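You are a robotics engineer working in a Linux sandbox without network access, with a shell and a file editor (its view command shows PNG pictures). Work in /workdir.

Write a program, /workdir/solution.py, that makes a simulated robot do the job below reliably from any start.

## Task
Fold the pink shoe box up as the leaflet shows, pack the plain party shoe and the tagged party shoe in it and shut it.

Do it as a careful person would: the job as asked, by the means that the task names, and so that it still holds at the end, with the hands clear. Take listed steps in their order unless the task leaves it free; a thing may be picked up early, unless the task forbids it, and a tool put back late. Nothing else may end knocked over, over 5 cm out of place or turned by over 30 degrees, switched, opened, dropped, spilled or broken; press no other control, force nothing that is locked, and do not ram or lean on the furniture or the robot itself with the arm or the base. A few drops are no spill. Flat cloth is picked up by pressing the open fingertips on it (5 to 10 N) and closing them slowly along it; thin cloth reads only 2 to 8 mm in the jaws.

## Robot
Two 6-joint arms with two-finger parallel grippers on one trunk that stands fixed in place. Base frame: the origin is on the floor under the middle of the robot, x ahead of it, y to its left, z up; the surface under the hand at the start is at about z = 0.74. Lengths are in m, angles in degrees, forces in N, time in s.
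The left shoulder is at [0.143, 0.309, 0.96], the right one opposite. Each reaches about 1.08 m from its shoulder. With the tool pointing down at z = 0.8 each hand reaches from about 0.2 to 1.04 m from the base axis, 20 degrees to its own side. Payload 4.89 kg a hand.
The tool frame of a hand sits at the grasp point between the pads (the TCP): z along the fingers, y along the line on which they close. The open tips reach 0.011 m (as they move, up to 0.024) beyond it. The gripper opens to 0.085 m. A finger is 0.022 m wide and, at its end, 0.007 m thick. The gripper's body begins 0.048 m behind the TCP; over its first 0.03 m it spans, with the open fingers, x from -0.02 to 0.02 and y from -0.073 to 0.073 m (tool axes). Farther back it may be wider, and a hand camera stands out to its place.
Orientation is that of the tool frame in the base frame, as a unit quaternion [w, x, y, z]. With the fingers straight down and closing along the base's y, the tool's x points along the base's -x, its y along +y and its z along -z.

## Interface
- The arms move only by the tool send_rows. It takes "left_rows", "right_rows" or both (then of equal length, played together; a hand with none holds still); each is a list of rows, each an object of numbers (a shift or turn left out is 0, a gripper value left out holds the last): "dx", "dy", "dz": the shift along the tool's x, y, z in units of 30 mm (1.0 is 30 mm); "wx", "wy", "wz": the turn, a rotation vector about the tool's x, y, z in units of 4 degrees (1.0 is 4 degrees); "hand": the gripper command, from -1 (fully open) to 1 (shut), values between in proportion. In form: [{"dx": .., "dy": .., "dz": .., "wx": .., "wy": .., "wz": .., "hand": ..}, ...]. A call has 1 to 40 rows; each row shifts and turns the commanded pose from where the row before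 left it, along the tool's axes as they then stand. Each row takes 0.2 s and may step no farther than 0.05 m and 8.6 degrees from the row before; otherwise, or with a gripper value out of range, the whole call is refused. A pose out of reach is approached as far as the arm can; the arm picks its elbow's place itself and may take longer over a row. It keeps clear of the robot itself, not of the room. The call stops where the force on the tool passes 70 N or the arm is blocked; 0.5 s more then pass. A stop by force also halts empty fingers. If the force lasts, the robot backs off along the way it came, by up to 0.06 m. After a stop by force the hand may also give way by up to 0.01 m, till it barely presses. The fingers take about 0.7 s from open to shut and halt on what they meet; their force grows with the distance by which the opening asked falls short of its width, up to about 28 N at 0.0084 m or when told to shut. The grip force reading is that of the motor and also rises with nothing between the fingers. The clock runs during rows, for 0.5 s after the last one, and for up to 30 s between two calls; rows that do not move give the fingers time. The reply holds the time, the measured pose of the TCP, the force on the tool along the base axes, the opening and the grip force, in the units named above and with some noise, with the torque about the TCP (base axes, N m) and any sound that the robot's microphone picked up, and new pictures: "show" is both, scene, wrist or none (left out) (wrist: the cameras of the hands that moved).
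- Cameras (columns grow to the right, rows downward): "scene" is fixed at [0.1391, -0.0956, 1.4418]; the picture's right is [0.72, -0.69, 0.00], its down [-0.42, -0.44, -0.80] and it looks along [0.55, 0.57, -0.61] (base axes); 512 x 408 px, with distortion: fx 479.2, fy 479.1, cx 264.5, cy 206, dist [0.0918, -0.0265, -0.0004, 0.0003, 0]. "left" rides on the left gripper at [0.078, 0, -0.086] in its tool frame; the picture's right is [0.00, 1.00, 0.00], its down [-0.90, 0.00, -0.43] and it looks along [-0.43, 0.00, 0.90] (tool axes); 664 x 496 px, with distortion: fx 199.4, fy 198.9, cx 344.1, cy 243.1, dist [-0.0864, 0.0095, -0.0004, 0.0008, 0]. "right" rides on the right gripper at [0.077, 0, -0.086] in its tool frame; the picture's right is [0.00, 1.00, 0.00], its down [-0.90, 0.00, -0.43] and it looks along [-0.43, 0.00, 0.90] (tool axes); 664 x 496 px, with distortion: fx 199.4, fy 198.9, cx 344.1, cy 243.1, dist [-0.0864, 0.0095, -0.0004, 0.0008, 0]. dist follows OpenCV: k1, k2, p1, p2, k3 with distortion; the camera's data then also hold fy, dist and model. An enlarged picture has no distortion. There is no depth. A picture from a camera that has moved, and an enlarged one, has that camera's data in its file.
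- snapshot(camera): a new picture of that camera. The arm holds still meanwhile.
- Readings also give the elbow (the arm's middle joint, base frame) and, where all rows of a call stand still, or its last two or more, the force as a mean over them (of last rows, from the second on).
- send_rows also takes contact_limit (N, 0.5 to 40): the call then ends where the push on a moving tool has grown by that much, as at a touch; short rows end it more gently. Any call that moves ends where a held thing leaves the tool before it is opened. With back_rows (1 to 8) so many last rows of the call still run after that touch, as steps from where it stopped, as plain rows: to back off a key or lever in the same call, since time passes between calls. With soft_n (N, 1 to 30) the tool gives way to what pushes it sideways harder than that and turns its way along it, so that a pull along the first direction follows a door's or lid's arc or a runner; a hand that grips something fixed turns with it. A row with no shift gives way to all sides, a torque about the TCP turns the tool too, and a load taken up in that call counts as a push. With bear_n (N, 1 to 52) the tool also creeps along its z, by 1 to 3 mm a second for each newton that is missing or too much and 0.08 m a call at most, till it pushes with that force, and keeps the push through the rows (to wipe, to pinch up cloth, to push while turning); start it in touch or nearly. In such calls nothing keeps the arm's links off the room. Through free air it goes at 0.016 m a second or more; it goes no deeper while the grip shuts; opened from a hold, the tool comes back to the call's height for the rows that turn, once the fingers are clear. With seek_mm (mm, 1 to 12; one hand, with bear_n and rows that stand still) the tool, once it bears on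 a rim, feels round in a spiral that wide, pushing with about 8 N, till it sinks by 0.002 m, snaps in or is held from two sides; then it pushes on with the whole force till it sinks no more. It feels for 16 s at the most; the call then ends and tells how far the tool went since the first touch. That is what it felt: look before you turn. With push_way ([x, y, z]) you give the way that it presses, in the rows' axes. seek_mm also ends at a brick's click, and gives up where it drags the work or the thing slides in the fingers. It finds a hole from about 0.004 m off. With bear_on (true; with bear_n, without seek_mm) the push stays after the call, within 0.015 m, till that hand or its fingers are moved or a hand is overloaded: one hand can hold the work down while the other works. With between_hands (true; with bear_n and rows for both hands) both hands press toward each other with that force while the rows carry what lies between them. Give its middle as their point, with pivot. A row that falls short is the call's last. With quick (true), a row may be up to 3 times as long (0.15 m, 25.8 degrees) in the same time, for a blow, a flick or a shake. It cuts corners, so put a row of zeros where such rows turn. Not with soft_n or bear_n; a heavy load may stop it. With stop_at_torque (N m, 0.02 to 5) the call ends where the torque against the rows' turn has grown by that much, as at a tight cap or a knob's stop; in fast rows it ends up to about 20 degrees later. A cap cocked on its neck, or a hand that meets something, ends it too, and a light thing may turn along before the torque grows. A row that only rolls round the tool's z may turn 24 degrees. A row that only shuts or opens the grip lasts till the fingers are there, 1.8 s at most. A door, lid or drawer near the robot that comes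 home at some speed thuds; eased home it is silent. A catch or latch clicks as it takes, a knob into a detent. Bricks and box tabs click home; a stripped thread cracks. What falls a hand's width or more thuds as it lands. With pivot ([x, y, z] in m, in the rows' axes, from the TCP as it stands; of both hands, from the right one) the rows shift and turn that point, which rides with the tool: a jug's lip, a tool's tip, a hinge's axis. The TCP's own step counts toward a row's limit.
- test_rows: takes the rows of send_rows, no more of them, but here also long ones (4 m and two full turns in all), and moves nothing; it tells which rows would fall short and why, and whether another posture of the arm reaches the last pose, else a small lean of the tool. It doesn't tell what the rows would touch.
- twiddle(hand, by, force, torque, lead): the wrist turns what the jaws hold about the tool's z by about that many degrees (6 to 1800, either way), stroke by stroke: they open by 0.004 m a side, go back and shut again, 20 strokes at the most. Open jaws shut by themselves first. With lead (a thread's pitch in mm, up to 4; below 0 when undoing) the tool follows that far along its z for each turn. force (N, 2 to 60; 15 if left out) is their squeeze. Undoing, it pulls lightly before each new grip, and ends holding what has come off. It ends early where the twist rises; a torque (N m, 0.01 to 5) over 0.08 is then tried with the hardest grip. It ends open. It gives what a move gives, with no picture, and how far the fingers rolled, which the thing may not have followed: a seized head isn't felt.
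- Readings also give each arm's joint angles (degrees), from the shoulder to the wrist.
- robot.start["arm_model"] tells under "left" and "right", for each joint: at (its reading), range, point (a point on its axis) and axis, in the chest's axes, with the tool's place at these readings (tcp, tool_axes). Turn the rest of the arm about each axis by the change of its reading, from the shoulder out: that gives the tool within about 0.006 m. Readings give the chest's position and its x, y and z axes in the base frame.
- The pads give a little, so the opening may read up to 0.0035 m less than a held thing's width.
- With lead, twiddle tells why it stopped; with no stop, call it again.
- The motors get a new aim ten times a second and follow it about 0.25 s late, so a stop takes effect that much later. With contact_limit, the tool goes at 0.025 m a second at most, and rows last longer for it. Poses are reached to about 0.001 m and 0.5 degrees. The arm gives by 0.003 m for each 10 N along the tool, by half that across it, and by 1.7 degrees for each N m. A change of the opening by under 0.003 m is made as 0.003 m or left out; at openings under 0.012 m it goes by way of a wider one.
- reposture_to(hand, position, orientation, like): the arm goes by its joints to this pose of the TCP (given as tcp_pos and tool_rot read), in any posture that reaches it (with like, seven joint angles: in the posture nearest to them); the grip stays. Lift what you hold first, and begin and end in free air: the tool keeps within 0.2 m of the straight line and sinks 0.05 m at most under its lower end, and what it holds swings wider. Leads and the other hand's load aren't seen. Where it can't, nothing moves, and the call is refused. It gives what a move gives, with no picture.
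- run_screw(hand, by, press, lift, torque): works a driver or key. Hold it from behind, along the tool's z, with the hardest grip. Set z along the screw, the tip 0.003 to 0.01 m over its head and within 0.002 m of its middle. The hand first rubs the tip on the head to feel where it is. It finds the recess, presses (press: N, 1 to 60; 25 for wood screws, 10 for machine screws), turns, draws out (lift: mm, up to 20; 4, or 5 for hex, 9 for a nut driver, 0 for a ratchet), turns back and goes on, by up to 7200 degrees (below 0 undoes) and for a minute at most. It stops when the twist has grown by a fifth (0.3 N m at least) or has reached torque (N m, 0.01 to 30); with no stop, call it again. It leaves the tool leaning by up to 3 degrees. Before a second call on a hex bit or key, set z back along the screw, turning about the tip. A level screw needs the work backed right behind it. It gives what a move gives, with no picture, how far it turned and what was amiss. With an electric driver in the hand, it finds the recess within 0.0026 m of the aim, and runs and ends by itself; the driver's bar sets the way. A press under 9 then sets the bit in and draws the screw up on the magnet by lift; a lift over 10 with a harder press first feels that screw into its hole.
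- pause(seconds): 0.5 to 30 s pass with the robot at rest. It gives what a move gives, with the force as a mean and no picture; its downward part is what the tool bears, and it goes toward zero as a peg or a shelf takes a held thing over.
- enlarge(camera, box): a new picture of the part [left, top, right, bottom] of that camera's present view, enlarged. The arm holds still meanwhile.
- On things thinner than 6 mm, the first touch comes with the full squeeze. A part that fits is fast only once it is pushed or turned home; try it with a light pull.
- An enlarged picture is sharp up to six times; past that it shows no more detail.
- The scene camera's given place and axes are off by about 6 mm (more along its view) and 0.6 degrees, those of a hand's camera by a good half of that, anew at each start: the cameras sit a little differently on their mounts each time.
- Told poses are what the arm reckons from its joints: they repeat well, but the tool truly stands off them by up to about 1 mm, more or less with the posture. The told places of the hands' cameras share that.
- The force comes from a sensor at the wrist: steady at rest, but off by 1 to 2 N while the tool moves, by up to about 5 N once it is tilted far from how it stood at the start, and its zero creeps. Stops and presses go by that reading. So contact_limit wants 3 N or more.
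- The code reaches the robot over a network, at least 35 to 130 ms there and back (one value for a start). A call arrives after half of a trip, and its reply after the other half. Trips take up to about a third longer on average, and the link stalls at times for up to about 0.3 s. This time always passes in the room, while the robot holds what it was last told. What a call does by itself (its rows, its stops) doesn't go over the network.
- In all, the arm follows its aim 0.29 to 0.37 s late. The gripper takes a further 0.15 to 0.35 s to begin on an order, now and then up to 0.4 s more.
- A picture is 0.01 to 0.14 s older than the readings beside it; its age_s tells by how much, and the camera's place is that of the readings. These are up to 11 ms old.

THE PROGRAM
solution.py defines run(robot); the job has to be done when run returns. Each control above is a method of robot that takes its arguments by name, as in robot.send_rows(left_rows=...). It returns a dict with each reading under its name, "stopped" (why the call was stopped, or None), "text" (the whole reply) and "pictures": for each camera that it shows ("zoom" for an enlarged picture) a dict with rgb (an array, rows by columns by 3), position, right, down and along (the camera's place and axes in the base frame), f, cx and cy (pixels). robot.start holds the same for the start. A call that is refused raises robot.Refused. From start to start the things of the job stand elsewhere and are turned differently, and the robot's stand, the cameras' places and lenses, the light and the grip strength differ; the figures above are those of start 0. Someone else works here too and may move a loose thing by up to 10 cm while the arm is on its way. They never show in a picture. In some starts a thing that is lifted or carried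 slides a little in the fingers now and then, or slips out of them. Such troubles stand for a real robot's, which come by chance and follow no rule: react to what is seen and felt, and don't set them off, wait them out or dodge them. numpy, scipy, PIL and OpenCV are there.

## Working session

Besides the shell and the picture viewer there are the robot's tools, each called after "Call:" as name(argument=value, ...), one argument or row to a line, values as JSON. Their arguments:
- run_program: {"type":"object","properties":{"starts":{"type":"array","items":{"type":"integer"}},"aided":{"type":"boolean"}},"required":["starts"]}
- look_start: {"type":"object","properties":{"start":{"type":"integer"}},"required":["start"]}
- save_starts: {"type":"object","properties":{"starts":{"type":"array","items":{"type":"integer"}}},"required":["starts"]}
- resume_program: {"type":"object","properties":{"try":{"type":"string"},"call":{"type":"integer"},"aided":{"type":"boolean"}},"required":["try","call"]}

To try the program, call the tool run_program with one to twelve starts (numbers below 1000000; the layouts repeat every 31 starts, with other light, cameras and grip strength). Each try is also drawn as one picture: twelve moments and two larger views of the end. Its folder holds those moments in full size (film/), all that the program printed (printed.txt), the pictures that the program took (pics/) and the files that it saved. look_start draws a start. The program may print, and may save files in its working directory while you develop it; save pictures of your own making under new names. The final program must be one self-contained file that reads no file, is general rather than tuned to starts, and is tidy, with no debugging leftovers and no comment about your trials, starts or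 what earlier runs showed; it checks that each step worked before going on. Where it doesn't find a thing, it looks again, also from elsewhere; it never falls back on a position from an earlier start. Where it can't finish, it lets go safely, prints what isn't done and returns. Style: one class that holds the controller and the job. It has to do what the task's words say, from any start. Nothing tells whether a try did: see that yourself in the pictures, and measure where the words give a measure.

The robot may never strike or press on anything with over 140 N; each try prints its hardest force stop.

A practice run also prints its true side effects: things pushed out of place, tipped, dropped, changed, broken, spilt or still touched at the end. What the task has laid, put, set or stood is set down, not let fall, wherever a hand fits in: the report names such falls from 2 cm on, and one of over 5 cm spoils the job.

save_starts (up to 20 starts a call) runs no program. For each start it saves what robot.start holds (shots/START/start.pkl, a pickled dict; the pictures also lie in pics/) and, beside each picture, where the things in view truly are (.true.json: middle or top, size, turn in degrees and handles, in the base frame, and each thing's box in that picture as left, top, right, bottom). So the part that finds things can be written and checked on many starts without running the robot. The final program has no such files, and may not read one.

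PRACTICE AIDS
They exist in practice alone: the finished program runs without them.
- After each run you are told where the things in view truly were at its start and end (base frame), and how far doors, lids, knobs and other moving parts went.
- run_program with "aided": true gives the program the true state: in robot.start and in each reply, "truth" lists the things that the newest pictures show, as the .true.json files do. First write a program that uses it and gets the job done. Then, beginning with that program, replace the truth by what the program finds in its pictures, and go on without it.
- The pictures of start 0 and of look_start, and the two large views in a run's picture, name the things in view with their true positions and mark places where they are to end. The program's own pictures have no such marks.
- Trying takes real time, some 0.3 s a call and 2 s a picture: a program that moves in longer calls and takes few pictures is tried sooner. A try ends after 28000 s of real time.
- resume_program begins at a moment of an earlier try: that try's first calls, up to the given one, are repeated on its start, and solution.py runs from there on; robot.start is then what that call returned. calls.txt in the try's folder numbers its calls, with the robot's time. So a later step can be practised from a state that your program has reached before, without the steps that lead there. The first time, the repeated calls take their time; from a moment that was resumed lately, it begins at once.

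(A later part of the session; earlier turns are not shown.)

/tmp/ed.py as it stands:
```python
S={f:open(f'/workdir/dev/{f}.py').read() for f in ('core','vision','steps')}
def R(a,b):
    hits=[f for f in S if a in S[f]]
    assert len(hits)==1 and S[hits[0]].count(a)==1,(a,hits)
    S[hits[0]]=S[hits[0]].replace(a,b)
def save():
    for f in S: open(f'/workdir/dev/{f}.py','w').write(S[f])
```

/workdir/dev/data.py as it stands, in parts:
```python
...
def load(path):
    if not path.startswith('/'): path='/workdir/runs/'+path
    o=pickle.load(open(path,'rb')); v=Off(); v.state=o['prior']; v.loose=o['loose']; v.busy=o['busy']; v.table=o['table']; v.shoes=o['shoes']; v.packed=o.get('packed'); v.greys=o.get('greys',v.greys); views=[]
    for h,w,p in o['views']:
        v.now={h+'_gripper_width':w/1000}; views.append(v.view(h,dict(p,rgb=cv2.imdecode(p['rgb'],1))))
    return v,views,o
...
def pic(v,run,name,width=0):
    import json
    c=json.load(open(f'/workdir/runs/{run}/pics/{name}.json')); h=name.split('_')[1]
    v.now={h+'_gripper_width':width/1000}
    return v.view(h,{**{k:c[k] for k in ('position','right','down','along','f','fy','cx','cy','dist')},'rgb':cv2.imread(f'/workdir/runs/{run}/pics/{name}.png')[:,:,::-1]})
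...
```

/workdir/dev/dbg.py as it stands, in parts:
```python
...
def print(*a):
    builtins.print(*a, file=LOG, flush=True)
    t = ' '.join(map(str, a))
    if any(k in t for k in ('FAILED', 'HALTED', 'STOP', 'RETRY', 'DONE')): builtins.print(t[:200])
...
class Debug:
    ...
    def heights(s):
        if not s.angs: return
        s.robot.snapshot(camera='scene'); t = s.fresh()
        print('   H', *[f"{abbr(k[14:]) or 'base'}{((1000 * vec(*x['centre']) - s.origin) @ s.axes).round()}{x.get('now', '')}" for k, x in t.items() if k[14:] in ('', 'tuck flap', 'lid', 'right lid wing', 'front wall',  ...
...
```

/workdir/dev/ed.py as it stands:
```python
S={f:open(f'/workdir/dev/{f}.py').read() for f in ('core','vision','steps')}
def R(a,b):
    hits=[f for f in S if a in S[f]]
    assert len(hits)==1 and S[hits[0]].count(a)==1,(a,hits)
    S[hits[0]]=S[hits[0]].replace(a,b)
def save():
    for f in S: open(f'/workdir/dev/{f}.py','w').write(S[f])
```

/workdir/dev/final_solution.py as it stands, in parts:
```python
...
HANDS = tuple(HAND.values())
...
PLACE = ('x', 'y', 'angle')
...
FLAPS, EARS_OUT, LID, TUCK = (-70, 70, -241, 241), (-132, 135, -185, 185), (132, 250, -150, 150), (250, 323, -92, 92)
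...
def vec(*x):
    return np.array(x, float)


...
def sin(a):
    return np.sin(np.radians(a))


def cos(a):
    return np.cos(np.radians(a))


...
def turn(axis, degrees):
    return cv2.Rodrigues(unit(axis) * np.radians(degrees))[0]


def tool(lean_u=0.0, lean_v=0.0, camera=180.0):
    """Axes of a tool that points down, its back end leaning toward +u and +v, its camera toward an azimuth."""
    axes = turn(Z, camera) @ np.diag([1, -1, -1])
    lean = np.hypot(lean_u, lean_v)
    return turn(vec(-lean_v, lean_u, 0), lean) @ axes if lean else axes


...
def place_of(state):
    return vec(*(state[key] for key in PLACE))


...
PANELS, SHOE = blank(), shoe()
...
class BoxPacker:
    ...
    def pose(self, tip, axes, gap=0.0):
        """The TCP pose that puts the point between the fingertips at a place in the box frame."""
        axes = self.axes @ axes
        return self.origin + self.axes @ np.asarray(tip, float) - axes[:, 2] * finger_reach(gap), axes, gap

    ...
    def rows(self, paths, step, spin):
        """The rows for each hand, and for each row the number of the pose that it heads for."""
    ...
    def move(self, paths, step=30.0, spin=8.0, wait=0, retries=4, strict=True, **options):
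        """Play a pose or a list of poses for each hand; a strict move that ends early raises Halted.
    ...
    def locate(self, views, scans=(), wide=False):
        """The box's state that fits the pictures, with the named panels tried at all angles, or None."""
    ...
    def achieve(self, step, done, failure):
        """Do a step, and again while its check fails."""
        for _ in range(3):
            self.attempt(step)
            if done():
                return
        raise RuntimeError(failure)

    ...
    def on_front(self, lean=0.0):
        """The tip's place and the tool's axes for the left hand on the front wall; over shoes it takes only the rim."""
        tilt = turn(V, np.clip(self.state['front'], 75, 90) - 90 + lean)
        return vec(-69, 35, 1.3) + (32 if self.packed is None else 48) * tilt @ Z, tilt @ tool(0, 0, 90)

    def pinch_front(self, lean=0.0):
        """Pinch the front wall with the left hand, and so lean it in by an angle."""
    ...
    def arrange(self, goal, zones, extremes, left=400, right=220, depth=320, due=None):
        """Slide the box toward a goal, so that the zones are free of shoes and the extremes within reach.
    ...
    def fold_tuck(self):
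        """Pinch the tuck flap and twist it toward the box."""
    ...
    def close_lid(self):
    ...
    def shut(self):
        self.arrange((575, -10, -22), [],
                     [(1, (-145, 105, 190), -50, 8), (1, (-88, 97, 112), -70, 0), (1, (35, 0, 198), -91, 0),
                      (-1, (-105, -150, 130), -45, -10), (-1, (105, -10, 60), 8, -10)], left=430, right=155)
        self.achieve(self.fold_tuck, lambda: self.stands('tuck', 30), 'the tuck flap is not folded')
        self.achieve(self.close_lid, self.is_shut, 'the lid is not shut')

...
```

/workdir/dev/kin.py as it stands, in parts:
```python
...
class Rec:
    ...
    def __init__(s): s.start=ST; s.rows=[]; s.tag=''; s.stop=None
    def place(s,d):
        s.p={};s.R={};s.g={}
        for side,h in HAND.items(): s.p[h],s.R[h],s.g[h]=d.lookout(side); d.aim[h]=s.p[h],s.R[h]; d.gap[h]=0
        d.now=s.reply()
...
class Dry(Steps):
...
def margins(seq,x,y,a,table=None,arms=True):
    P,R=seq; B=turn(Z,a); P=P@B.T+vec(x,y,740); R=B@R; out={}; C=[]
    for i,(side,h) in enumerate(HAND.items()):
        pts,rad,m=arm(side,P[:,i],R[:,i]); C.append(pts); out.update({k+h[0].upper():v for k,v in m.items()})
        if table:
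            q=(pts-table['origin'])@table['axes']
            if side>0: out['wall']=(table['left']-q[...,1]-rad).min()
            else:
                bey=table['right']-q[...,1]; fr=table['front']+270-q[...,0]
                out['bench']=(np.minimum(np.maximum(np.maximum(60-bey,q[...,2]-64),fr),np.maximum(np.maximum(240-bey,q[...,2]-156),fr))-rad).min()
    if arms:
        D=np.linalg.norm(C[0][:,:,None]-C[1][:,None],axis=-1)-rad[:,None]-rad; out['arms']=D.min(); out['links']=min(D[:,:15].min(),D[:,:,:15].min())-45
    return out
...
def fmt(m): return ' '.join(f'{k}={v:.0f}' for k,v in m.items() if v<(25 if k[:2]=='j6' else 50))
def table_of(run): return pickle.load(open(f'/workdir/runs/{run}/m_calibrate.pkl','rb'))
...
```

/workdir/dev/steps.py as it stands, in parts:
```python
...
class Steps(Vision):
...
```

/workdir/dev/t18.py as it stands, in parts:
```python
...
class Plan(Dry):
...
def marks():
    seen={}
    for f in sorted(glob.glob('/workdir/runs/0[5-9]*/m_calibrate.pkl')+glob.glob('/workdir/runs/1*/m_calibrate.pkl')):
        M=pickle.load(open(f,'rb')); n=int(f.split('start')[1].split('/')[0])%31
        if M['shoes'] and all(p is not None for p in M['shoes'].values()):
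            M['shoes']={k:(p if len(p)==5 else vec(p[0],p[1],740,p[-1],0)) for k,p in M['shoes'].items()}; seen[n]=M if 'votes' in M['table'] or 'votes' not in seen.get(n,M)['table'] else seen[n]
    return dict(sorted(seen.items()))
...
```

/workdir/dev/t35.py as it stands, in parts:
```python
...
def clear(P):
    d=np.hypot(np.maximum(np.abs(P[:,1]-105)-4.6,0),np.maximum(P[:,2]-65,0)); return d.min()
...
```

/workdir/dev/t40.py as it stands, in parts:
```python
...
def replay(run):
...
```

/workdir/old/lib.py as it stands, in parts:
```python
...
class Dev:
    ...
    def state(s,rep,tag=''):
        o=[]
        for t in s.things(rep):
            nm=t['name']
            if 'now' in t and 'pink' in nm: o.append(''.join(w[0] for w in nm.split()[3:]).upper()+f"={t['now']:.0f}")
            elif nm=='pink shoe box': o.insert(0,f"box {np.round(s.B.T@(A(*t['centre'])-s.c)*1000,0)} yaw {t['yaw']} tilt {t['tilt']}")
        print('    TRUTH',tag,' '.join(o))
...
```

```bash
cd /workdir; for r in runs/119_start* runs/115_start28; do echo == $r; sed -n '/=== shoes_in/,$p' $r/log.txt | grep -E "arrange|look|STOP|short|HALT|excess" | cut -c1-170 | head -12; done 2>/dev/null | head -90
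```

```text
== runs/119_start100
[286] look 622/685 min0.89 d[-0. 0.] ERR[-0.1 -0.1] -0.6
arrange (575, -10, -22) [663.9  37.  -36.6] -17.6 -> [594.9 -35.  -22.1] -0.9 [] 0
[289] look 374/471 min0.65 d[0.9 0.2] ERR[0.8 0.1] -0.7
[297] look 630/690 min0.90 d[-1.1 -0.6] ERR[-0.2 -0.3] -0.5
arrange (575, -10, -22) [593.6 -35.2 -22.5] -1.0 -> [596.6 -35.2 -22. ] -0.9 [] 0
[300] look 429/533 min0.67 d[-0.2 -0.1] ERR[-0.5 -0.4] -0.4
[310] look 660/753 min0.82 d[25. -0.1] ERR[ 0.1 -0.9] -0.2 T=42(43)
[313] look 269/372 min0.70 d[-0.9 -0.9] ERR[-0.8 -1.8] -0.0
[321] look 256/340 min0.75 d[-1. 0.7] ERR[-2.3 0.4] 0.0
[339] look 666/719 min0.89 d[-4.8 0.9] ERR[-0.4 0.8] -0.4 LW=87(88) L=97 RW=78(88) T=85
excess [np.int64(0), np.int64(0)]
== runs/119_start102
[283] look 629/685 min0.88 d[-0.1 0. ] ERR[-0.1 0.3] 0.1
arrange (575, -10, -22) [683.2 -78.7 -42.9] -66.4 -> [ 665.2 -102.7  -22.1] -13.7 [] 0
[286] look 387/489 min0.64 d[-0.3 -0.2] ERR[-0.4 0.1] 0.2
[294] look 650/715 min0.90 d[-0.2 -0.5] ERR[-0.2 -0.2] -0.2
arrange (575, -10, -22) [ 664.8 -103.1  -22.2] -13.7 -> [ 664.8 -103.1  -21.9] -13.7 [] 0
[297] look 461/553 min0.71 d[-0.4 -0.3] ERR[-0.5 -0.5] -0.2
[307] look 688/777 min0.88 d[26.8 -0.3] ERR[ 0.6 -0.3] 0.2 T=40(44)
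[310] look 278/382 min0.70 d[-1.1 -0.3] ERR[-0.5 -0.6] 0.1
[318] look 253/331 min0.76 d[ 1.1 -0.6] ERR[-0.5 -0.8] 1.0
[336] look 709/795 min0.89 d[-3.3 0.5] ERR[ 0.7 -0.7] 0.1 LW=89(88) L=87 RW=89(88) T=82
excess [np.int64(0), np.int64(0)]
== runs/119_start110
[286] look 542/682 min0.68 d[ 0.2 -0. ] ERR[ 1.6 -0. ] -0.3
arrange (575, -10, -22) [646.2  18.  -40.3] -15.4 -> [616.2 -12.  -22.1] -1.4 [] 0
[289] look 401/550 min0.72 d[0.8 0. ] ERR[ 2.4 -0. ] -0.4
[297] look 576/677 min0.81 d[-0.2 -0.3] ERR[1.8 0.4] -0.4
arrange (575, -10, -22) [615.9 -12.3 -22.4] -1.4 -> [615.9 -12.3 -21.9] -1.4 [] 0
[300] look 416/527 min0.77 d[ 0.1 -0.3] ERR[2. 0.2] -0.4
[310] look 663/759 min0.82 d[27.6 0.6] ERR[1.6 0.4] -0.5 T=43(43)
[313] look 244/344 min0.68 d[0.2 0. ] ERR[1.8 0.4] -0.5
[321] look 273/327 min0.83 d[1. 0.8] ERR[-0.6 1. ] -0.2
[339] look 690/798 min0.86 d[-2.6 0. ] ERR[1.2 0.6] 0.1 LW=89(88) L=87 RW=64(88) T=82
excess [np.int64(0), np.int64(0)]
== runs/119_start114
[303] look 587/664 min0.84 d[-0. -0.] ERR[0.6 0.5] 0.5
arrange (575, -10, -22) [667.8 -96.1 -42.5] -26.4 -> [670.8 -96.1 -22. ] -13.9 [] 0
[306] look 378/491 min0.66 d[-0.4 -0.5] ERR[ 0.2 -0.1] 0.4
[314] look 615/687 min0.86 d[ 0.7 -0.1] ERR[ 0.5 -0.3] 0.3
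arrange (575, -10, -22) [671.4 -96.5 -21.7] -13.8 -> [671.4 -96.5 -22. ] -13.8 [] 0
[317] look 428/529 min0.76 d[ 0.4 -0. ] ERR[ 0.9 -0.3] 0.2
[327] look 722/777 min0.92 d[27.6 -0.4] ERR[0.8 0.3] 0.7 T=42(43)
[330] look 253/368 min0.65 d[-0.4 -0.4] ERR[ 0.4 -0.1] 0.5
[338] look 282/340 min0.83 d[ 1.6 -0.2] ERR[0.1 0.3] 1.2
[356] look 705/791 min0.87 d[-2.6 -0.2] ERR[ 1. -0.7] 0.4 LW=88(88) L=87 RW=65(89) T=82
excess [np.int64(0), np.int64(0)]
== runs/119_start124
[273] look 605/669 min0.89 d[0. 0.] ERR[ 0.3 -0.8] 0.1
arrange (575, -10, -22) [570.3 407.2  -2.9] -718.2 -> [642.3 251.2 -21.4] -41.2 [] 0
[276] look 341/477 min0.46 d[0.3 0.3] ERR[ 0.7 -0.5] 0.1
[284] look 610/674 min0.89 d[ 0.4 -0. ] ERR[ 0. -1.] -0.3
arrange (575, -10, -22) [642.7 251.  -21.3] -41.3 -> [642.7 251.  -21.3] -41.3 [] 0
[287] look 445/524 min0.77 d[-0.3 0.1] ERR[-0.3 -0.9] -0.3
[297] look 720/773 min0.92 d[24.2 0.5] ERR[ 0.5 -0.2] -0.2 T=43(42)
[300] look 250/348 min0.68 d[-0.6 -0. ] ERR[-0.1 -0.2] 0.0
[308] look 263/342 min0.77 d[ 2.1 -1.7] ERR[ 0.4 -1.7] 0.3
[326] look 642/779 min0.80 d[-2.8 -0. ] ERR[-0.2 -1.9] -0.3 LW=89(88) L=87 RW=89(89) T=82
excess [np.int64(0), np.int64(370)]
== runs/119_start131
[282] look 596/681 min0.83 d[ 0. -0.] ERR[-1. 1.4] 0.6
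arrange (575, -10, -22) [660.   42.7 -36.4] -18.7 -> [606.  -17.3 -22.1] -0.9 [] 0
[285] look 395/584 min0.56 d[0.8 0.2] ERR[-0.2 1.6] 0.6
[293] look 608/694 min0.82 d[1.8 0.1] ERR[0.3 1.3] 0.1
arrange (575, -10, -22) [607.8 -17.9 -21.9] -0.9 -> [601.8 -23.9 -21.9] -0.7 [] 0
[296] look 438/539 min0.81 d[ 0.4 -0.2] ERR[0.8 1.1] 0.1
[306] look 719/776 min0.91 d[28. -0.6] ERR[-0.3 2.1] 0.5 T=42(42)
[309] look 277/380 min0.69 d[0.1 0.8] ERR[-0.2 2.8] 0.5
[317] look 272/340 min0.80 d[0.4 1.6] ERR[-2.3 1.6] 0.8
[335] look 615/739 min0.80 d[-3.8 -0.6] ERR[-0.7 0.9] -0.0 LW=64(88) L=87 RW=89(89) T=90
excess [np.int64(0), np.int64(0)]
== runs/119_start140
[295] look 594/667 min0.88 d[-0.1 -0.1] ERR[ 1.4 -0.3] -0.1
arrange (575, -10, -22) [626.9 -21.2 -42.1] -13.5 -> [602.9 -30.2 -22.1] -1.0 [] 0
[298] look 345/445 min0.59 d[1.1 0.4] ERR[2.6 0.2] -0.1
[306] look 600/674 min0.88 d[ 2.7 -1.3] ERR[ 1.4 -0.9] -0.5
arrange (575, -10, -22) [604.9 -32.3 -22.5] -1.1 -> [598.9 -32.3 -22. ] -0.9 [] 0
[309] look 397/485 min0.71 d[-0.2 -0.1] ERR[ 1.1 -1. ] -0.3
[319] look 723/780 min0.92 d[30.9 -0.1] ERR[ 0.9 -1. ] 0.1 T=43(43)
[322] look 222/329 min0.65 d[-0.9 -1. ] ERR[ 0. -2.1] 0.2 T=51(43)
[330] look 176/319 min0.55 d[2.4 0.5] ERR[-0.6 1.1] -0.3
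[348] look 672/786 min0.81 d[-1.7 0.1] ERR[0.3 0.1] -0.3 LW=89(88) L=87 RW=88(89) T=82
excess [np.int64(0), np.int64(0)]
== runs/119_start55
[285] look 579/669 min0.83 d[ 0. -0.] ERR[1. 1.1] 0.1
arrange (575, -10, -22) [458.9 465.2   4.1] -1953.6 -> [554.9 198.2 -33.1] -182.0 [] 0
[288] look 375/539 min0.56 d[1.2 0.2] ERR[2.2 1.4] 0.2
[296] look 564/676 min0.80 d[-0.4 -1.2] ERR[0.6 0.8] -0.5
arrange (575, -10, -22) [553.9 197.4 -33.5] -182.2 -> [556.9 197.4 -33. ] -181.9 [] 0
```

```bash
cd /workdir/dev; cat > /tmp/e.py <<'EOF'
from ed import *
R('''    def on_front(self, lean=0.0):
        """The tip's place and the tool's axes for the left hand on the front wall; over shoes it takes only the rim."""
        tilt = turn(V, np.clip(self.state['front'], 75, 90) - 90 + lean)
''','''    def on_front(self, least=86):
        """The tip's place and the tool's axes for the left hand on the front wall, stood up to an angle at least.

        Over shoes it takes only the rim.
        """
        tilt = turn(V, max(min(self.state['front'], 90), least) - 90)
''')
R('''    def pinch_front(self, lean=0.0):
        """Pinch the front wall with the left hand, and so lean it in by an angle."""
        for _ in range(3):
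            (seen, _), (tip, axes), gap = self.on_front(), self.on_front(lean), 35 + lean
''','''    def pinch_front(self, least=86):
        """Pinch the front wall with the left hand, and so stand it up to an angle at least."""
        for _ in range(3):
            (seen, _), (tip, axes) = self.on_front(70), self.on_front(least)
            gap = 35 + np.clip(least - min(self.state['front'], 90), 0, 35)
''')
R('''        lean = 106 - min(self.state['front'], 90) if near and 'front' in self.loose else 0
        self.pinch_front(lean)
        paths = {h: [] for h in HANDS}
        for *place, lean in np.linspace([*place_of(self.state), lean], [*goal, 0], 9):
            self.state.update(zip(PLACE, place))
            tip, axes = self.on_front(lean)
''','''        least = 106 if near and 'front' in self.loose else 86
        self.pinch_front(least)
        paths = {h: [] for h in HANDS}
        for *place, least in np.linspace([*place_of(self.state), least], [*goal, 86], 9):
            self.state.update(zip(PLACE, place))
            tip, axes = self.on_front(least)
''')
R('''        under = tool(4, -51, 120)

        def behind''','''        under, steep = tool(4, -51, 120), tool(4, -41, 120)

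        def behind''')
R('''        if self.state['back'] < 35:
            tip, axes = self.pinch_front()
''','''        self.arrange((630, 10, -45), [FLAPS, EARS_OUT, LID, TUCK],
                     [(-1, (285, -140, 150), 4, -51), (-1, (285, -57, 40), 4, -51), (-1, (87, -30, 51), 45, -30),
                      (1, (-15, -20, 100), -20, 28), (1, (-69, 35, 32), 0, 0)], depth=180)
        if self.state['back'] < 35:
            tip, axes = self.pinch_front()
''')
R('''        self.arrange((630, 10, -45), [FLAPS, EARS_OUT, LID, TUCK],
                     [(-1, (285, -140, 150), 4, -51), (-1, (285, -57, 40), 4, -51), (-1, (87, -30, 51), 45, -30),
                      (1, (-15, -20, 100), -20, 28), (1, (-69, 35, 32), 0, 0)], depth=180)
        self.achieve(self.raise_back''','''        self.achieve(self.raise_back''')
R('''            self.move({'right': [self.pose((285, -115, 80), under), self.pose((285, -57, 40), under)]}, step=20); self.heights()
            self.move({'left': roll[::-1]}, step=8); self.heights()
''','''            try:
                self.move({'right': [self.pose((285, -112, 80), steep), self.pose((285, -57, 40), under)]}, step=20); self.heights()
            finally:
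                self.move({'left': roll[::-1]}, step=8); self.heights()
''')
save()
EOF
PYTHONPATH=.:$PYTHONPATH python3 /tmp/e.py
cat > t51.py <<'EOF'
"wrist clearance and reach on the way under the lid"
from kin import *
for run,g in (('123_start121',(410,362,-23)),('123_start86',(408,438,-15)),('123_start51',(408,436,-15)),('065_start15',(630,10,-45)),('065_start15',(660,-40,-45))):
    T=table_of(run)['table']
    for mid,lean in (((285,-115,80),-51),((285,-112,80),-41),((285,-108,80),-38)):
        r=Rec(); d=Dry.__new__(Dry); Steps.__init__(d,r); d.state.update(zip(PLACE,g)); r.place(d); u=tool(4,-51,120)
        d.move({'right':d.pose((285,-140,150),u)}); r.rows.clear(); d.move({'right':[d.pose(mid,tool(4,lean,120)),d.pose((285,-57,40),u)]},step=12)
        P=np.array([[(h[0]-d.origin)@d.axes for h in row] for row in r.rows]); R=np.array([[d.axes.T@h[1] for h in row] for row in r.rows])
        M=[margins((P[i:i+1],R[i:i+1]),*g,T,arms=False) for i in range(len(P))]
        print(run,lean,'bench',[round(m['bench']) for m in M],'far',round(min(m['farR'] for m in M)))
EOF
python3 t51.py
```

```text
123_start121 -51 bench [40, 29, 19, 9, -1, -11, -21, -29, -23, -14, -5, 4, 14] far 227
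123_start121 -41 bench [47, 43, 40, 36, 32, 28, 25, 10, -4, 0, 4, 9, 14] far 227
123_start121 -38 bench [49, 47, 45, 44, 42, 39, 37, 21, 4, 5, 8, 10, 14] far 227
123_start86 -51 bench [41, 31, 21, 11, 3, 6, 10, 20, 29, 39, 44, 37, 30] far 125
123_start86 -41 bench [48, 45, 41, 38, 34, 32, 40, 44, 48, 49, 54, 45, 30] far 125
123_start86 -38 bench [50, 49, 47, 45, 43, 43, 53, 55, 57, 54, 57, 47, 30] far 125
123_start51 -51 bench [41, 31, 21, 11, 1, 2, 6, 15, 25, 35, 44, 37, 30] far 126
123_start51 -41 bench [48, 45, 41, 38, 34, 30, 35, 40, 44, 48, 51, 45, 30] far 126
123_start51 -38 bench [50, 49, 47, 45, 43, 41, 49, 50, 52, 53, 54, 48, 30] far 126
065_start15 -51 bench [58, 48, 37, 27, 26, 30, 34, 44, 54, 64, 57, 49, 41] far 315
065_start15 -41 bench [65, 61, 56, 52, 49, 58, 67, 71, 75, 80, 72, 57, 41] far 315
065_start15 -38 bench [67, 64, 62, 59, 59, 70, 81, 83, 84, 87, 76, 59, 41] far 315
065_start15 -51 bench [64, 54, 43, 33, 22, 14, 18, 28, 37, 47, 57, 54, 46] far 288
065_start15 -41 bench [71, 66, 62, 57, 53, 48, 51, 55, 59, 63, 68, 62, 46] far 288
065_start15 -38 bench [72, 70, 67, 64, 61, 58, 65, 66, 68, 70, 72, 64, 46] far 288
```

```bash
cd /workdir/dev; cat > /tmp/e.py <<'EOF'
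from ed import *
R("tool(4, -41, 120)","tool(4, -38, 120)")
R("self.pose((285, -112, 80), steep)","self.pose((285, -108, 80), steep)")
save()
EOF
PYTHONPATH=.:$PYTHONPATH python3 /tmp/e.py
cat > t52.py <<'EOF'
"placements for shutting on the near layouts, the box sliding 26 mm while the tuck is folded"
from t18 import *
A=[]; NS['print']=lambda *a,**k: A.append(a) if a[0]=='arrange' else None
rng=np.random.default_rng(0)
def seq(r,d): return np.array([[(h[0]-d.origin)@d.axes for h in row] for row in r.rows]),np.array([[d.axes.T@h[1] for h in row] for row in r.rows])
def trial(r,d,T):
    d.approach=lambda h:d.move(h()); r.place(d); r.rows.clear(); d.fold_tuck(); m1=margins(seq(r,d),*place_of(d.state),T)
    d.state.update(zip('xy',(d.origin+26*d.axes@U)[:2])); d.arrange=lambda *a,**k:None; r.place(d); r.rows.clear(); d.close_lid()
    return m1,margins(seq(r,d),*place_of(d.state),T)
if __name__=='__main__':
  for n,M in marks().items():
    near=n in (20,24,28,30)
    if not near and len(sys.argv)<2 and n: continue
    for i in range(4 if near else 1):
        T=dict(M['table']); 
        for k in ('left','right','front'): T[k]+=rng.normal()*6*(i>0)
        r=Rec(); d=Plan.__new__(Plan); d.thick=3; Steps.__init__(d,r); d.state.update(x=545,y=330,angle=rng.uniform(-18,8),front=90,back=90) if near or not n else d.state.update(x=620,y=0,angle=-42); d.table=T; d.out=[]; r.place(d)
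        d.achieve=lambda *a:None; A.clear(); d.shut(); g=place_of(d.state); m1,m2=trial(r,d,M['table'])
        print(n,g.round(),A[-1][6],fmt(m1),'|',fmt(m2))
EOF
time python3 t52.py; cd ..; for r in runs/119_start{55,61,82} runs/115_start28; do echo == $r; sed -n '/=== shoes_in/,$p' $r/log.txt | grep -E "arrange|STOP|short|HALT|excess|T=" | cut -c1-220 | head -12; done
```

```text
== runs/119_start55
arrange (575, -10, -22) [458.9 465.2   4.1] -1953.6 -> [554.9 198.2 -33.1] -182.0 [] 0
arrange (575, -10, -22) [553.9 197.4 -33.5] -182.2 -> [556.9 197.4 -33. ] -181.9 [] 0
[309] look 650/766 min0.79 d[25.3 0.6] ERR[1.2 0.7] -0.5 T=42(42)
[338] look 525/724 min0.71 d[-1.6 0.2] ERR[0.2 0.1] -0.0 LW=89(88) L=88 RW=88(89) T=90
excess [np.int64(0), np.int64(474)]
== runs/119_start61
arrange (575, -10, -22) [535.4 328.3 -14.9] -648.8 -> [544.4 154.3  26.9] -45.3 [] 0
arrange (575, -10, -22) [545.8 155.5  27.2] -45.7 -> [542.8 155.5  27. ] -45.5 [] 0
[345] look 713/776 min0.91 d[25.8 -1.1] ERR[-0.1 1.5] 0.5 T=42(42)
[374] look 581/679 min0.85 d[-3.1 0.2] ERR[-1.1 0.7] 0.0 LW=88(89) L=93(91) RW=71(88) T=84
excess [np.int64(4), np.int64(132)]
== runs/119_start82
arrange (575, -10, -22) [545.5 360.  -12.1] -594.6 -> [560.5 198.  -32.8] -161.6 [] 0
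arrange (575, -10, -22) [561.6 196.8 -33. ] -161.8 -> [561.6 196.8 -32.8] -161.7 [] 0
[333] look 695/782 min0.87 d[29.8 0.3] ERR[2.1 0. ] 0.1 T=42(42)
[362] look 508/612 min0.82 d[-1.4 0.9] ERR[1.3 0.4] -0.3 LW=87(88) L=65 RW=88(88) T=87
excess [np.int64(0), np.int64(436)]
== runs/115_start28
arrange (575, -10, -22) [555.6 339.1 -13.8] -484.5 -> [558.6 144.1 -36.5] -77.8 [] 0
arrange (575, -10, -22) [559.9 143.7 -36.4] -78.5 -> [556.9 143.7 -36.7] -77.8 [] 0
[301] look 639/722 min0.88 d[27.9 0.4] ERR[1.7 0.5] -0.6 T=44(44)
[330] look 467/620 min0.66 d[-3.1 0.6] ERR[0.9 1.1] -0.2 LW=88(88) L=66 RW=88(88) T=99
excess [np.int64(2), np.int64(521)]Traceback (most recent call last):
  File "/workdir/dev/t52.py", line 2, in <module>
    from t18 import *
  File "/workdir/dev/t18.py", line 3, in <module>
    S=stages(); place_of=NS['place_of']
  File "/workdir/dev/kin.py", line 86, in stages
    S=dict(front=record(lambda d:d.raise_front()),pinch=record(pinch,front=88),back=record(lambda d:d.raise_back(),front=88),
                                                                                    ~~~~~~^^^^^^^^^^^^^^^^^^^^^^^^^^^^^^^^^^
  File "/workdir/dev/kin.py", line 41, in record
    r=Rec(); d=Dry.__new__(Dry); d.thick=3; d.lean=0; Steps.__init__(d,r); d.state.update(x=600,y=0,angle=-30,**state); r.place(d); f(d)
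                                                                                                                                    ~^^^
  File "/workdir/dev/kin.py", line 86, in <lambda>
    S=dict(front=record(lambda d:d.raise_front()),pinch=record(pinch,front=88),back=record(lambda d:d.raise_back(),front=88),
                                                                                                    ~~~~~~~~~~~~^^
  File "<string>", line 903, in raise_back
  File "<string>", line 844, in arrange
  File "<string>", line 844, in <genexpr>
  File "<string>", line 145, in climb
  File "<string>", line 836, in score
KeyError: 'front'

real	0m0.513s
user	0m0.679s
sys	0m0.032s
```

```bash
cd /workdir/dev; sed -i 's/r=Rec(); d=Dry.__new__(Dry); d.thick=3; d.lean=0; Steps.__init__(d,r);/r=Rec(); d=Dry.__new__(Dry); d.arrange=lambda *a,**k:None; d.thick=3; d.lean=0; Steps.__init__(d,r);/' kin.py; time python3 t52.py
```

```text
0 [641. 249. -22.] -41.3  | farR=16 bench=32 arms=47
20 [539. 201.  29.] -71.7 nearL=30 | nearL=25 farR=-6 bench=-6 arms=40
20 [560. 192. -33.] -158.3 arms=43 | nearL=21 bench=24 arms=45 links=-0
20 [539. 201.  29.] -69.9 nearL=30 | nearL=25 farR=-5 bench=-6 arms=40
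20 [542. 201.  29.] -69.2 nearL=33 | nearL=25 farR=-7 bench=-8 arms=40
24 [542. 198.  29.] -64.8 nearL=34 | nearL=25 farR=-4 bench=-13 arms=40
24 [542. 198.  29.] -65.3 nearL=34 | nearL=25 farR=-4 bench=-12 arms=40
24 [539. 198.  29.] -66.3 nearL=31 | nearL=25 farR=-2 bench=-10 arms=40
24 [542. 201.  29.] -68.5 nearL=33 | nearL=25 farR=-7 bench=-13 arms=40
28 [545. 153.  25.] -43.5  | nearL=28 farR=31 j6R=25 bench=6 arms=41 links=45
28 [554. 162.  25.] -44.4  | nearL=28 farR=18 bench=-3 arms=41 links=44
28 [554. 150.  23.] -42.4  | nearL=28 farR=29 j6R=24 bench=3 arms=42 links=48
28 [548. 159.  25.] -44.6  | nearL=28 farR=24 bench=2 arms=41 links=42
30 [545. 153.  25.] -44.1  | nearL=28 farR=31 j6R=25 bench=7 arms=41 links=46
30 [551. 153. -37.] -115.9 arms=44 | nearL=27 bench=24 arms=47 links=8
30 [554. 147.  23.] -42.0  | nearL=28 farR=31 j6R=24 bench=4 arms=42 links=49
30 [554. 153.  24.] -42.9  | nearL=28 farR=26 j6R=24 bench=3 arms=42 links=47
real	0m4.216s
user	0m4.324s
sys	0m0.092s
```

```bash
cd /workdir/dev; cat > t53.py <<'EOF'
"best placements for shutting by the full model"
from t52 import *
def seqs(a):
    r=Rec(); d=Dry.__new__(Dry); d.thick=3; Steps.__init__(d,r); d.state.update(x=600,y=100,angle=a,front=90,back=90); r.place(d); d.park=lambda *s:None
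    d.arrange=lambda *a,**k:None; d.approach=lambda h:(d.move(h()),r.rows.clear() if not r.rows[:0] and first.pop() else 0)
    first=[0,1]; d.fold_tuck(); s1=seq(r,d); r.place(d); r.rows.clear(); first=[0,1]; d.close_lid(); s2=seq(r,d)
    return (s1[0][::3],s1[1][::3]),(s2[0][::2],s2[1][::2])
if __name__=='__main__':
  MM=marks()
  for n in (20,28):
    T=MM[n]['table']; print(n,{k:np.round(x) for k,x in T.items() if k!='axes'}, T['origin'][1]+T['right'])
    for a in (-45,-39,-33,-25,-10,10,18,24,30,36):
        s1,s2=seqs(a); res=[]
        for x in range(490,640,15):
            for y in np.arange(T['origin'][1]+T['right']+155,260,15)[:4]:
                m1=margins(s1,x,y,a,T,arms=False); m2=margins(s2,x+26*cos(a),y+26*sin(a),a,T)
                res.append((min(m1['nearL'],m2['nearL'],m2['farR'],m2['links']+10,m2['bench']+15),x,round(y),fmt(m1),fmt(m2)))
        print('  ',a,*max(res))
EOF
time python3 t53.py
```

```text
20 {'angle': np.float64(1.0), 'front': np.float64(-148.0), 'back': np.float64(532.0), 'left': np.float64(464.0), 'right': np.float64(-376.0), 'origin': array([372., 427., 740.]), 'votes': array([[-1., -1., -1., ..., -1., -1., -1.],
       [-1., -1., -1., ..., -1., -1., -1.],
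       [-0., -1., -1., ..., -1., -2., -2.],
       ...,
       [-0., -0., -0., ..., -0., -0., -0.],
       [-0., -0., -0., ..., -0., -0., -0.],
       [-0., -0., -0., ..., -0., -0., -0.]], shape=(280, 280), dtype=float32)} 51.14300555011806
   -45 27.211302468682135 625 206  farL=48 bench=32 arms=28 links=17
   -39 47.361644170005775 625 206  bench=32 arms=39 links=42
   -33 47.36164417000589 625 236  bench=32 arms=43 links=38
   -25 47.135591975770694 625 236  farR=47 bench=36 arms=47 links=42
   -10 2.722076243676156 610 206  nearL=3 farR=32 bench=-3 arms=47
   10 -20.308061502288865 610 206  nearL=-20 farR=-20 bench=-27 arms=47
   18 -34.74786683400015 595 206  nearL=-35 farR=-27 bench=-28 arms=47
   24 -27.23628372031689 565 206  nearL=-27 farR=-17 bench=-17 arms=45
   30 -8.834296387253175 535 206  nearL=-9 farR=-8 bench=-5 arms=41
   36 12.697554787553145 490 206 nearL=31 nearL=13 farR=14 bench=6 arms=35 links=22
28 {'angle': np.float64(1.0), 'front': np.float64(-176.0), 'back': np.float64(492.0), 'left': np.float64(448.0), 'right': np.float64(-396.0), 'origin': array([397., 391., 740.])} -4.832828849423095
   -45 41.98033351944605 625 150  farL=41 bench=32 arms=38 links=32
   -39 54.993841123939234 625 195  bench=41 arms=41 links=45
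   -33 58.439123778571144 625 195  bench=44 arms=47 links=48
   -25 54.870376589398575 625 195  bench=46 arms=47
   -10 17.00152323851028 610 150  nearL=20 bench=2 arms=47
   10 1.706231873989907 595 150  nearL=2 farR=26 bench=-8 arms=47
   18 -2.1152281159597237 580 150  nearL=-2 farR=21 bench=-7 arms=47
   24 13.526149345147587 550 150  nearL=14 farR=32 bench=4 arms=42 links=47
   30 29.726571457236332 505 150  nearL=33 bench=15 arms=39 links=38
   36 27.606312809011058 490 180 nearL=40 nearL=29 farR=32 bench=20 arms=33 links=18
real	0m7.374s
user	0m6.266s
sys	0m1.300s
```

```bash
cd /workdir/dev; ls ../runs/122_start454/pics | grep png | tail -42 | tr '\n' ' '; echo; ls ../runs/122_start434/pics | grep png | tail -22 | tr '\n' ' '; tail -62 ../runs/122_start434/calls.txt | tr '\n' ';'
```

```text
310_left.png 311_right.png 317_left.png 318_right.png 319_left.png 320_right.png 322_left.png 323_right.png 331_left.png 332_right.png 334_right.png 336_right.png 340_right.png 343_left.png 346_left.png 353_left.png 354_right.png 355_left.png 356_right.png 358_left.png 359_right.png 366_left.png 367_right.png 369_left.png 370_right.png 380_left.png 381_right.png 383_left.png 384_right.png 392_left.png 407_left.png 408_right.png 411_left.png 412_right.png 421_left.png 435_left.png 436_right.png 439_left.png 440_right.png 449_left.png 464_left.png 465_right.png 
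363_right.png 366_left.png 367_right.png 374_left.png 375_right.png 377_left.png 378_right.png 388_left.png 389_right.png 391_left.png 392_right.png 400_left.png 419_left.png 420_right.png 423_left.png 424_right.png 429_left.png 430_right.png 433_left.png 434_right.png 440_left.png 441_right.png 331 721.7 s snapshot;332 724.5 s send_rows;333 726.1 s send_rows;334 730.5 s send_rows;335 743.1 s pause;336 745.5 s send_rows;337 747.1 s send_rows;338 748.3 s send_rows;339 751.9 s send_rows;340 752.0 s snapshot;341 752.2 s snapshot;342 755.3 s send_rows;343 755.4 s snapshot;344 755.6 s snapshot;345 758.4 s send_rows;346 760.7 s send_rows;347 767.0 s send_rows;348 771.6 s send_rows;349 774.0 s send_rows;350 775.8 s send_rows;351 778.0 s send_rows;352 778.1 s snapshot;353 781.5 s send_rows;354 783.1 s send_rows;355 784.7 s send_rows;356 786.5 s send_rows;357 793.5 s send_rows;358 795.1 s send_rows;359 797.9 s send_rows;360 800.1 s send_rows;361 803.0 s send_rows;362 805.2 s send_rows;363 807.2 s send_rows;364 811.6 s send_rows;365 814.6 s send_rows;366 825.2 s pause;367 828.0 s send_rows;368 831.2 s send_rows;369 831.3 s snapshot;370 831.5 s snapshot;371 834.5 s send_rows;372 838.1 s send_rows;373 838.2 s snapshot;374 838.3 s snapshot;375 844.0 s send_rows;376 854.6 s pause;377 857.4 s send_rows;378 860.6 s send_rows;379 860.7 s snapshot;380 860.8 s snapshot;381 863.9 s send_rows;382 867.5 s send_rows;383 867.6 s snapshot;384 867.7 s snapshot;385 873.3 s send_rows;386 883.9 s pause;387 886.7 s send_rows;388 889.9 s send_rows;389 890.0 s snapshot;390 890.2 s snapshot;391 893.2 s send_rows;392 894.6 s send_rows;
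```

```bash
cd /workdir/dev; python3 - <<'EOF'
import json,glob,pickle
from t18 import *
MM=marks()
seen={}
for f in sorted(glob.glob(f'/workdir/shots/*/**/*.true.json',recursive=True)):
    s=int(f.split('/')[3])%31
    t=json.load(open(f)); t=t['things'] if isinstance(t,dict) else t
    for x in t:
        if 'leaflet' in x['name'] and s not in seen and s in MM:
            seen[s]=1; T=MM[s]['table']; q=(1000*vec(*x['centre'])-T['origin'])@T['axes']
            print(s,{k:x[k] for k in x if k in('size','yaw','foot_top_z','tilt')},'depth',round(q[0]-T['front']),'from right',round(q[1]-T['right']),'from left',round(T['left']-q[1]))
EOF
grep -l leaflet ../runs/*/*.pkl | head -3
```

```text
2 {'size': [0.42, 0.193, 0.265], 'yaw': -137.0, 'tilt': 0, 'foot_top_z': [0.74, 1.005]} depth 613 from right 380 from left 460
3 {'size': [0.42, 0.193, 0.265], 'yaw': -135.0, 'tilt': 0, 'foot_top_z': [0.74, 1.005]} depth 623 from right 387 from left 457
11 {'size': [0.42, 0.193, 0.265], 'yaw': -137.0, 'tilt': 0, 'foot_top_z': [0.74, 1.005]} depth 618 from right 382 from left 462
15 {'size': [0.42, 0.193, 0.265], 'yaw': -134.0, 'tilt': 0, 'foot_top_z': [0.74, 1.005]} depth 613 from right 361 from left 483
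16 {'size': [0.42, 0.193, 0.265], 'yaw': -135.0, 'tilt': 0, 'foot_top_z': [0.74, 1.005]} depth 620 from right 385 from left 455
4 {'size': [0.42, 0.193, 0.265], 'yaw': -135.0, 'tilt': 0, 'foot_top_z': [0.74, 1.005]} depth 610 from right 388 from left 456
13 {'size': [0.42, 0.193, 0.265], 'yaw': -135.0, 'tilt': 0, 'foot_top_z': [0.74, 1.005]} depth 609 from right 405 from left 435
7 {'size': [0.42, 0.193, 0.265], 'yaw': -135.0, 'tilt': 0, 'foot_top_z': [0.74, 1.005]} depth 612 from right 375 from left 473
12 {'size': [0.42, 0.193, 0.265], 'yaw': -137.0, 'tilt': 0, 'foot_top_z': [0.74, 1.005]} depth 615 from right 376 from left 464
14 {'size': [0.42, 0.193, 0.265], 'yaw': -135.0, 'tilt': 0, 'foot_top_z': [0.74, 1.005]} depth 626 from right 344 from left 504
5 {'size': [0.42, 0.193, 0.265], 'yaw': -135.0, 'tilt': 0, 'foot_top_z': [0.74, 1.005]} depth 624 from right 337 from left 507
../runs/064_start15/b_291.pkl
../runs/064_start15/s_253.pkl
../runs/064_start15/s_291.pkl
```

```bash
cd /workdir/dev; python3 - <<'EOF'
from t40 import *
run='122_start454'; v=replay(run); print({k:np.round(x) for k,x in v.table.items() if k!='axes'})
sq={k:90 for k in PANELS if k not in('base','lid','tuck') and 'wing' not in k}
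v.state.update(sq,x=542,y=198,angle=29); v.loose=set()
for a,b,sc in (('366_left','367_right',()),('369_left','370_right',()),('380_left','381_right',('tuck',)),('383_left','384_right',()),('407_left','408_right',('lid','tuck')),('435_left','436_right',('lid','tuck')),('464_left','465_right',('lid','tuck'))):
    v.loose|=set(sc)
    st=v.locate([pic(v,run,n) for n in (a,b)],sc,wide=True)
    print(a,None if not st else {k:round(st[k],1) for k in ('x','y','angle','lid','tuck')})
    if st: v.state=st
EOF
tail -112 ../runs/122_start454/calls.txt | head -60 | tr '\n' ';'
```

```text
1 1.39 [616.9 698.6 740.   -2.4   0. ]
-1 1.55 [580.6 187.4 740.    5.6   0. ]
{'angle': np.float64(0.0), 'front': np.float64(-148.0), 'back': np.float64(532.0), 'left': np.float64(468.0), 'right': np.float64(-376.0), 'origin': array([372., 424., 740.])}
366_left {'x': np.float64(541.1), 'y': np.float64(199.0), 'angle': np.float64(29.4), 'lid': 0.0, 'tuck': 0.0}
369_left {'x': np.float64(541.2), 'y': np.float64(198.8), 'angle': np.float64(29.4), 'lid': 0.0, 'tuck': 0.0}
380_left {'x': np.float64(564.7), 'y': np.float64(210.5), 'angle': np.float64(30.5), 'lid': 0.0, 'tuck': np.float64(50.0)}
383_left {'x': np.float64(564.6), 'y': np.float64(210.3), 'angle': np.float64(30.3), 'lid': 0.0, 'tuck': np.float64(50.0)}
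407_left {'x': np.float64(576.7), 'y': np.float64(209.8), 'angle': np.float64(28.4), 'lid': np.float64(22.6), 'tuck': np.float64(50.9)}
435_left {'x': np.float64(581.7), 'y': np.float64(210.8), 'angle': np.float64(26.7), 'lid': np.float64(21.8), 'tuck': np.float64(42.1)}
464_left {'x': np.float64(588.3), 'y': np.float64(212.5), 'angle': np.float64(24.1), 'lid': np.float64(22.2), 'tuck': np.float64(41.7)}
306 669.7 s send_rows;307 673.2 s send_rows;308 673.3 s snapshot;309 673.4 s snapshot;310 675.5 s snapshot;311 675.7 s snapshot;312 679.4 s send_rows;313 679.5 s snapshot;314 679.7 s snapshot;315 681.6 s send_rows;316 683.6 s send_rows;317 688.1 s send_rows;318 689.6 s send_rows;319 690.9 s send_rows;320 694.5 s send_rows;321 694.5 s snapshot;322 694.7 s snapshot;323 697.6 s send_rows;324 697.7 s snapshot;325 697.9 s snapshot;326 700.6 s send_rows;327 702.7 s send_rows;328 707.1 s send_rows;329 719.7 s pause;330 722.0 s send_rows;331 723.5 s send_rows;332 724.6 s send_rows;333 728.1 s send_rows;334 728.2 s snapshot;335 728.3 s snapshot;336 731.4 s send_rows;337 731.5 s snapshot;338 731.6 s snapshot;339 734.4 s send_rows;340 736.5 s send_rows;341 742.8 s send_rows;342 747.3 s send_rows;343 749.2 s send_rows;344 750.9 s send_rows;345 753.0 s send_rows;346 753.1 s snapshot;347 756.3 s send_rows;348 757.8 s send_rows;349 759.3 s send_rows;350 761.0 s send_rows;351 767.4 s send_rows;352 768.9 s send_rows;353 770.4 s send_rows;354 771.2 s send_rows;355 772.7 s send_rows;356 773.6 s send_rows;357 774.5 s send_rows;358 779.3 s send_rows;359 781.6 s send_rows;360 781.7 s snapshot;361 781.8 s snapshot;362 784.8 s send_rows;363 787.5 s send_rows;364 787.6 s snapshot;365 787.8 s snapshot;
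```

```bash
cd /workdir/dev; python3 - <<'EOF'
s=open('kin.py').read()
s=s.replace("""            if side>0: out['wall']""","""            out['leaf'+h[0].upper()]=(np.maximum(np.maximum((519+.725*q[...,2]-(q[...,0]-table['front']))*.81,q[...,2]-265),table['right']+130-q[...,1])-rad).min()
            if side>0: out['wall']""")
open('kin.py','w').write(s)
EOF
cat > /tmp/a.py <<'EOF'
from t53 import *
MM=marks()
for n in (20,28):
    T=MM[n]['table']
    for a in (-39,-33,-27):
        s1,s2=seqs(a)
        for x in (560,580,600,620):
            y=T['origin'][1]+T['right']+150
            m1=margins(s1,x,y,a,T,arms=False); m2=margins(s2,x+26*cos(a),y+26*sin(a),a,T)
            print(n,a,x,round(y),fmt(m1),'|',fmt(m2))
EOF
PYTHONPATH=.:$PYTHONPATH python3 /tmp/a.py; python3 t52.py all | grep -vE "^(20|24|28|30) "
```

```text
20 -39 560 201  | bench=32 arms=38 links=-5
20 -39 580 201  | leafL=39 bench=32 arms=39 links=10
20 -39 600 201  | leafL=23 bench=32 arms=39 links=25
20 -39 620 201  | leafL=7 bench=32 arms=39 links=40
20 -33 560 201 nearL=50 | nearL=22 bench=32 arms=41 links=-4
20 -33 580 201  | nearL=42 bench=32 arms=47 links=11
20 -33 600 201  | leafL=36 bench=32 arms=47 links=28
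20 -33 620 201  | leafL=20 leafR=44 bench=32 arms=47 links=45
20 -27 560 201 nearL=46 | nearL=-3 bench=32 arms=47 links=5
20 -27 580 201  | nearL=17 bench=32 arms=47 links=18
20 -27 600 201  | nearL=37 leafR=48 bench=28 arms=47 links=34
20 -27 620 201  | leafL=35 leafR=37 bench=23 arms=47
28 -39 560 145  | nearL=48 bench=32 arms=47 links=17
28 -39 580 145  | leafL=37 bench=32 arms=47 links=33
28 -39 600 145  | leafL=21 bench=32 arms=47 links=47
28 -39 620 145  | leafL=5 bench=32 arms=47
28 -33 560 145  | nearL=20 bench=32 arms=47 links=24
28 -33 580 145  | nearL=40 bench=32 arms=47 links=39
28 -33 600 145  | leafL=34 bench=32 arms=47
28 -33 620 145  | leafL=18 leafR=44 bench=32 arms=47
28 -27 560 145  | nearL=-1 bench=32 arms=47 links=37
28 -27 580 145  | nearL=19 bench=32 arms=47
28 -27 600 145  | nearL=39 leafL=49 leafR=46 bench=23 arms=47
28 -27 620 145  | leafL=33 leafR=36 bench=14 arms=47
0 [641. 249. -22.] -41.3  | farR=16 bench=32 arms=47
1 [635. -60. -22.] -5.0  | arms=47
2 [593. -36. -22.] -0.8  | wall=32 nearR=33 arms=47
3 [584. -15. -22.] -0.1  | nearL=47 nearR=41 arms=47
4 [584. -15. -22.] -0.1  | nearL=47 wall=32 nearR=41 arms=47
5 [584. -15. -22.] -0.1  | nearL=47 nearR=41 arms=47
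6 [584. -15. -22.] -0.1  | nearL=47 nearR=41 arms=47
7 [599. -24. -22.] -0.7  | nearR=45 arms=47
8 [653. -48. -22.] -6.1  | wall=41 arms=47
9 [671. -96. -22.] -13.7  | farL=37 wall=6 arms=47
10 [620. -12. -22.] -1.7  | arms=47
11 [584. -15. -22.] -0.1  | nearL=47 wall=30 nearR=41 arms=47
12 [587. -36. -22.] -0.7  | nearR=29 arms=47
13 [605. -24. -22.] -0.9  | arms=47
14 [584. -15. -22.] -0.1  | nearL=47 nearR=41 arms=47
15 [584. -15. -22.] -0.1  | nearL=47 nearR=41 arms=47
16 [620. -12. -22.] -1.7  | arms=47
17 [599. -30. -22.] -0.8  | nearR=42 arms=47
19 [605. -21. -22.] -0.9  | arms=47
21 [671. -96. -22.] -13.9  | farL=37 wall=12 arms=47
25 [584. -15. -22.] -0.1  | nearL=47 nearR=41 arms=47
27 [584. -15. -22.] -0.1  | nearL=47 nearR=41 arms=47
```

```bash
cd /workdir/dev; cat > /tmp/e.py <<'EOF'
from ed import *
R('''    def shut(self):
        self.arrange((575, -10, -22), [],
                     [(1, (-145, 105, 190), -50, 8), (1, (-88, 97, 112), -70, 0), (1, (35, 0, 198), -91, 0),
                      (-1, (-105, -150, 130), -45, -10), (-1, (105, -10, 60), 8, -10)], left=430, right=155)
''','''    def shut(self):
        """Fold the tuck flap, which pushes the box back by some 25 mm, and close the lid."""
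        self.arrange((575, -10, -22), [],
                     [(1, (-145, 105, 190), -50, 8), (1, (-88, 97, 112), -70, 0), (1, (35, 0, 198), -91, 0),
                      (-1, (-95, -150, 130), -45, -10), (-1, (145, -10, 60), 8, -10)], left=430, right=155, depth=368)
''')
save()
EOF
PYTHONPATH=.:$PYTHONPATH python3 /tmp/e.py; python3 t52.py all
```

```text
0 [626. 249. -25.] -43.0 arms=46 | farR=36 bench=32 arms=47 links=38
1 [635. -60. -22.] -5.0  | arms=47
2 [593. -36. -22.] -0.8  | wall=32 nearR=33 arms=47
3 [584. -15. -22.] -0.1  | nearL=47 nearR=41 arms=47
4 [584. -15. -22.] -0.1  | nearL=47 wall=32 nearR=41 arms=47
5 [584. -15. -22.] -0.1  | nearL=47 nearR=41 arms=47
6 [584. -15. -22.] -0.1  | nearL=47 nearR=41 arms=47
7 [599. -24. -22.] -0.7  | nearR=45 arms=47
8 [653. -48. -22.] -6.1  | wall=41 arms=47
9 [671. -96. -22.] -13.7  | farL=37 wall=6 arms=47
10 [620. -12. -22.] -1.7  | arms=47
11 [584. -15. -22.] -0.1  | nearL=47 wall=30 nearR=41 arms=47
12 [587. -36. -22.] -0.7  | nearR=29 arms=47
13 [605. -24. -22.] -0.9  | arms=47
14 [584. -15. -22.] -0.1  | nearL=47 nearR=41 arms=47
15 [584. -15. -22.] -0.1  | nearL=47 nearR=41 arms=47
16 [620. -12. -22.] -1.7  | arms=47
17 [599. -30. -22.] -0.8  | nearR=42 arms=47
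19 [605. -21. -22.] -0.9  | arms=47
20 [599. 207. -29.] -47.1 arms=46 | nearL=43 leafL=46 bench=27 arms=47 links=27
20 [602. 204. -30.] -44.4 arms=46 | nearL=47 leafL=43 leafR=48 bench=24 arms=47 links=31
20 [602. 216. -28.] -47.5 arms=46 | nearL=43 leafL=46 leafR=47 bench=32 arms=47 links=27
20 [605. 213. -28.] -44.2 arms=46 | nearL=45 leafL=44 leafR=44 bench=32 arms=47 links=31
21 [671. -96. -22.] -13.9  | farL=37 wall=12 arms=47
24 [599. 201. -30.] -45.2 arms=46 | nearL=45 leafL=46 leafR=49 bench=28 arms=47 links=29
24 [593. 198. -30.] -50.0 arms=46 | nearL=41 leafL=49 bench=24 arms=47 links=25
24 [605. 204. -29.] -41.3 arms=46 | nearL=49 leafL=43 leafR=44 bench=31 arms=47 links=34
24 [605. 201. -30.] -39.3 arms=46 | leafL=41 leafR=45 bench=28 arms=47 links=34
25 [584. -15. -22.] -0.1  | nearL=47 nearR=41 arms=47
27 [584. -15. -22.] -0.1  | nearL=47 nearR=41 arms=47
28 [593. 153. -34.] -32.5 arms=48 | leafL=38 bench=25 arms=47 links=43
28 [587. 156. -34.] -35.5 arms=46 | leafL=42 bench=27 arms=47 links=36
28 [596. 138. -32.] -29.2  | leafL=39 bench=24 arms=47
28 [596. 153. -33.] -32.1 arms=49 | leafL=38 bench=25 arms=47 links=47
30 [593. 156. -33.] -33.3 arms=48 | leafL=37 bench=25 arms=47 links=43
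30 [599. 159. -32.] -33.2 arms=49 | leafL=35 bench=29 arms=47 links=47
30 [587. 153. -34.] -34.5 arms=47 | leafL=40 bench=24 arms=47 links=38
30 [590. 156. -34.] -34.3 arms=47 | leafL=38 bench=24 arms=47 links=39
```

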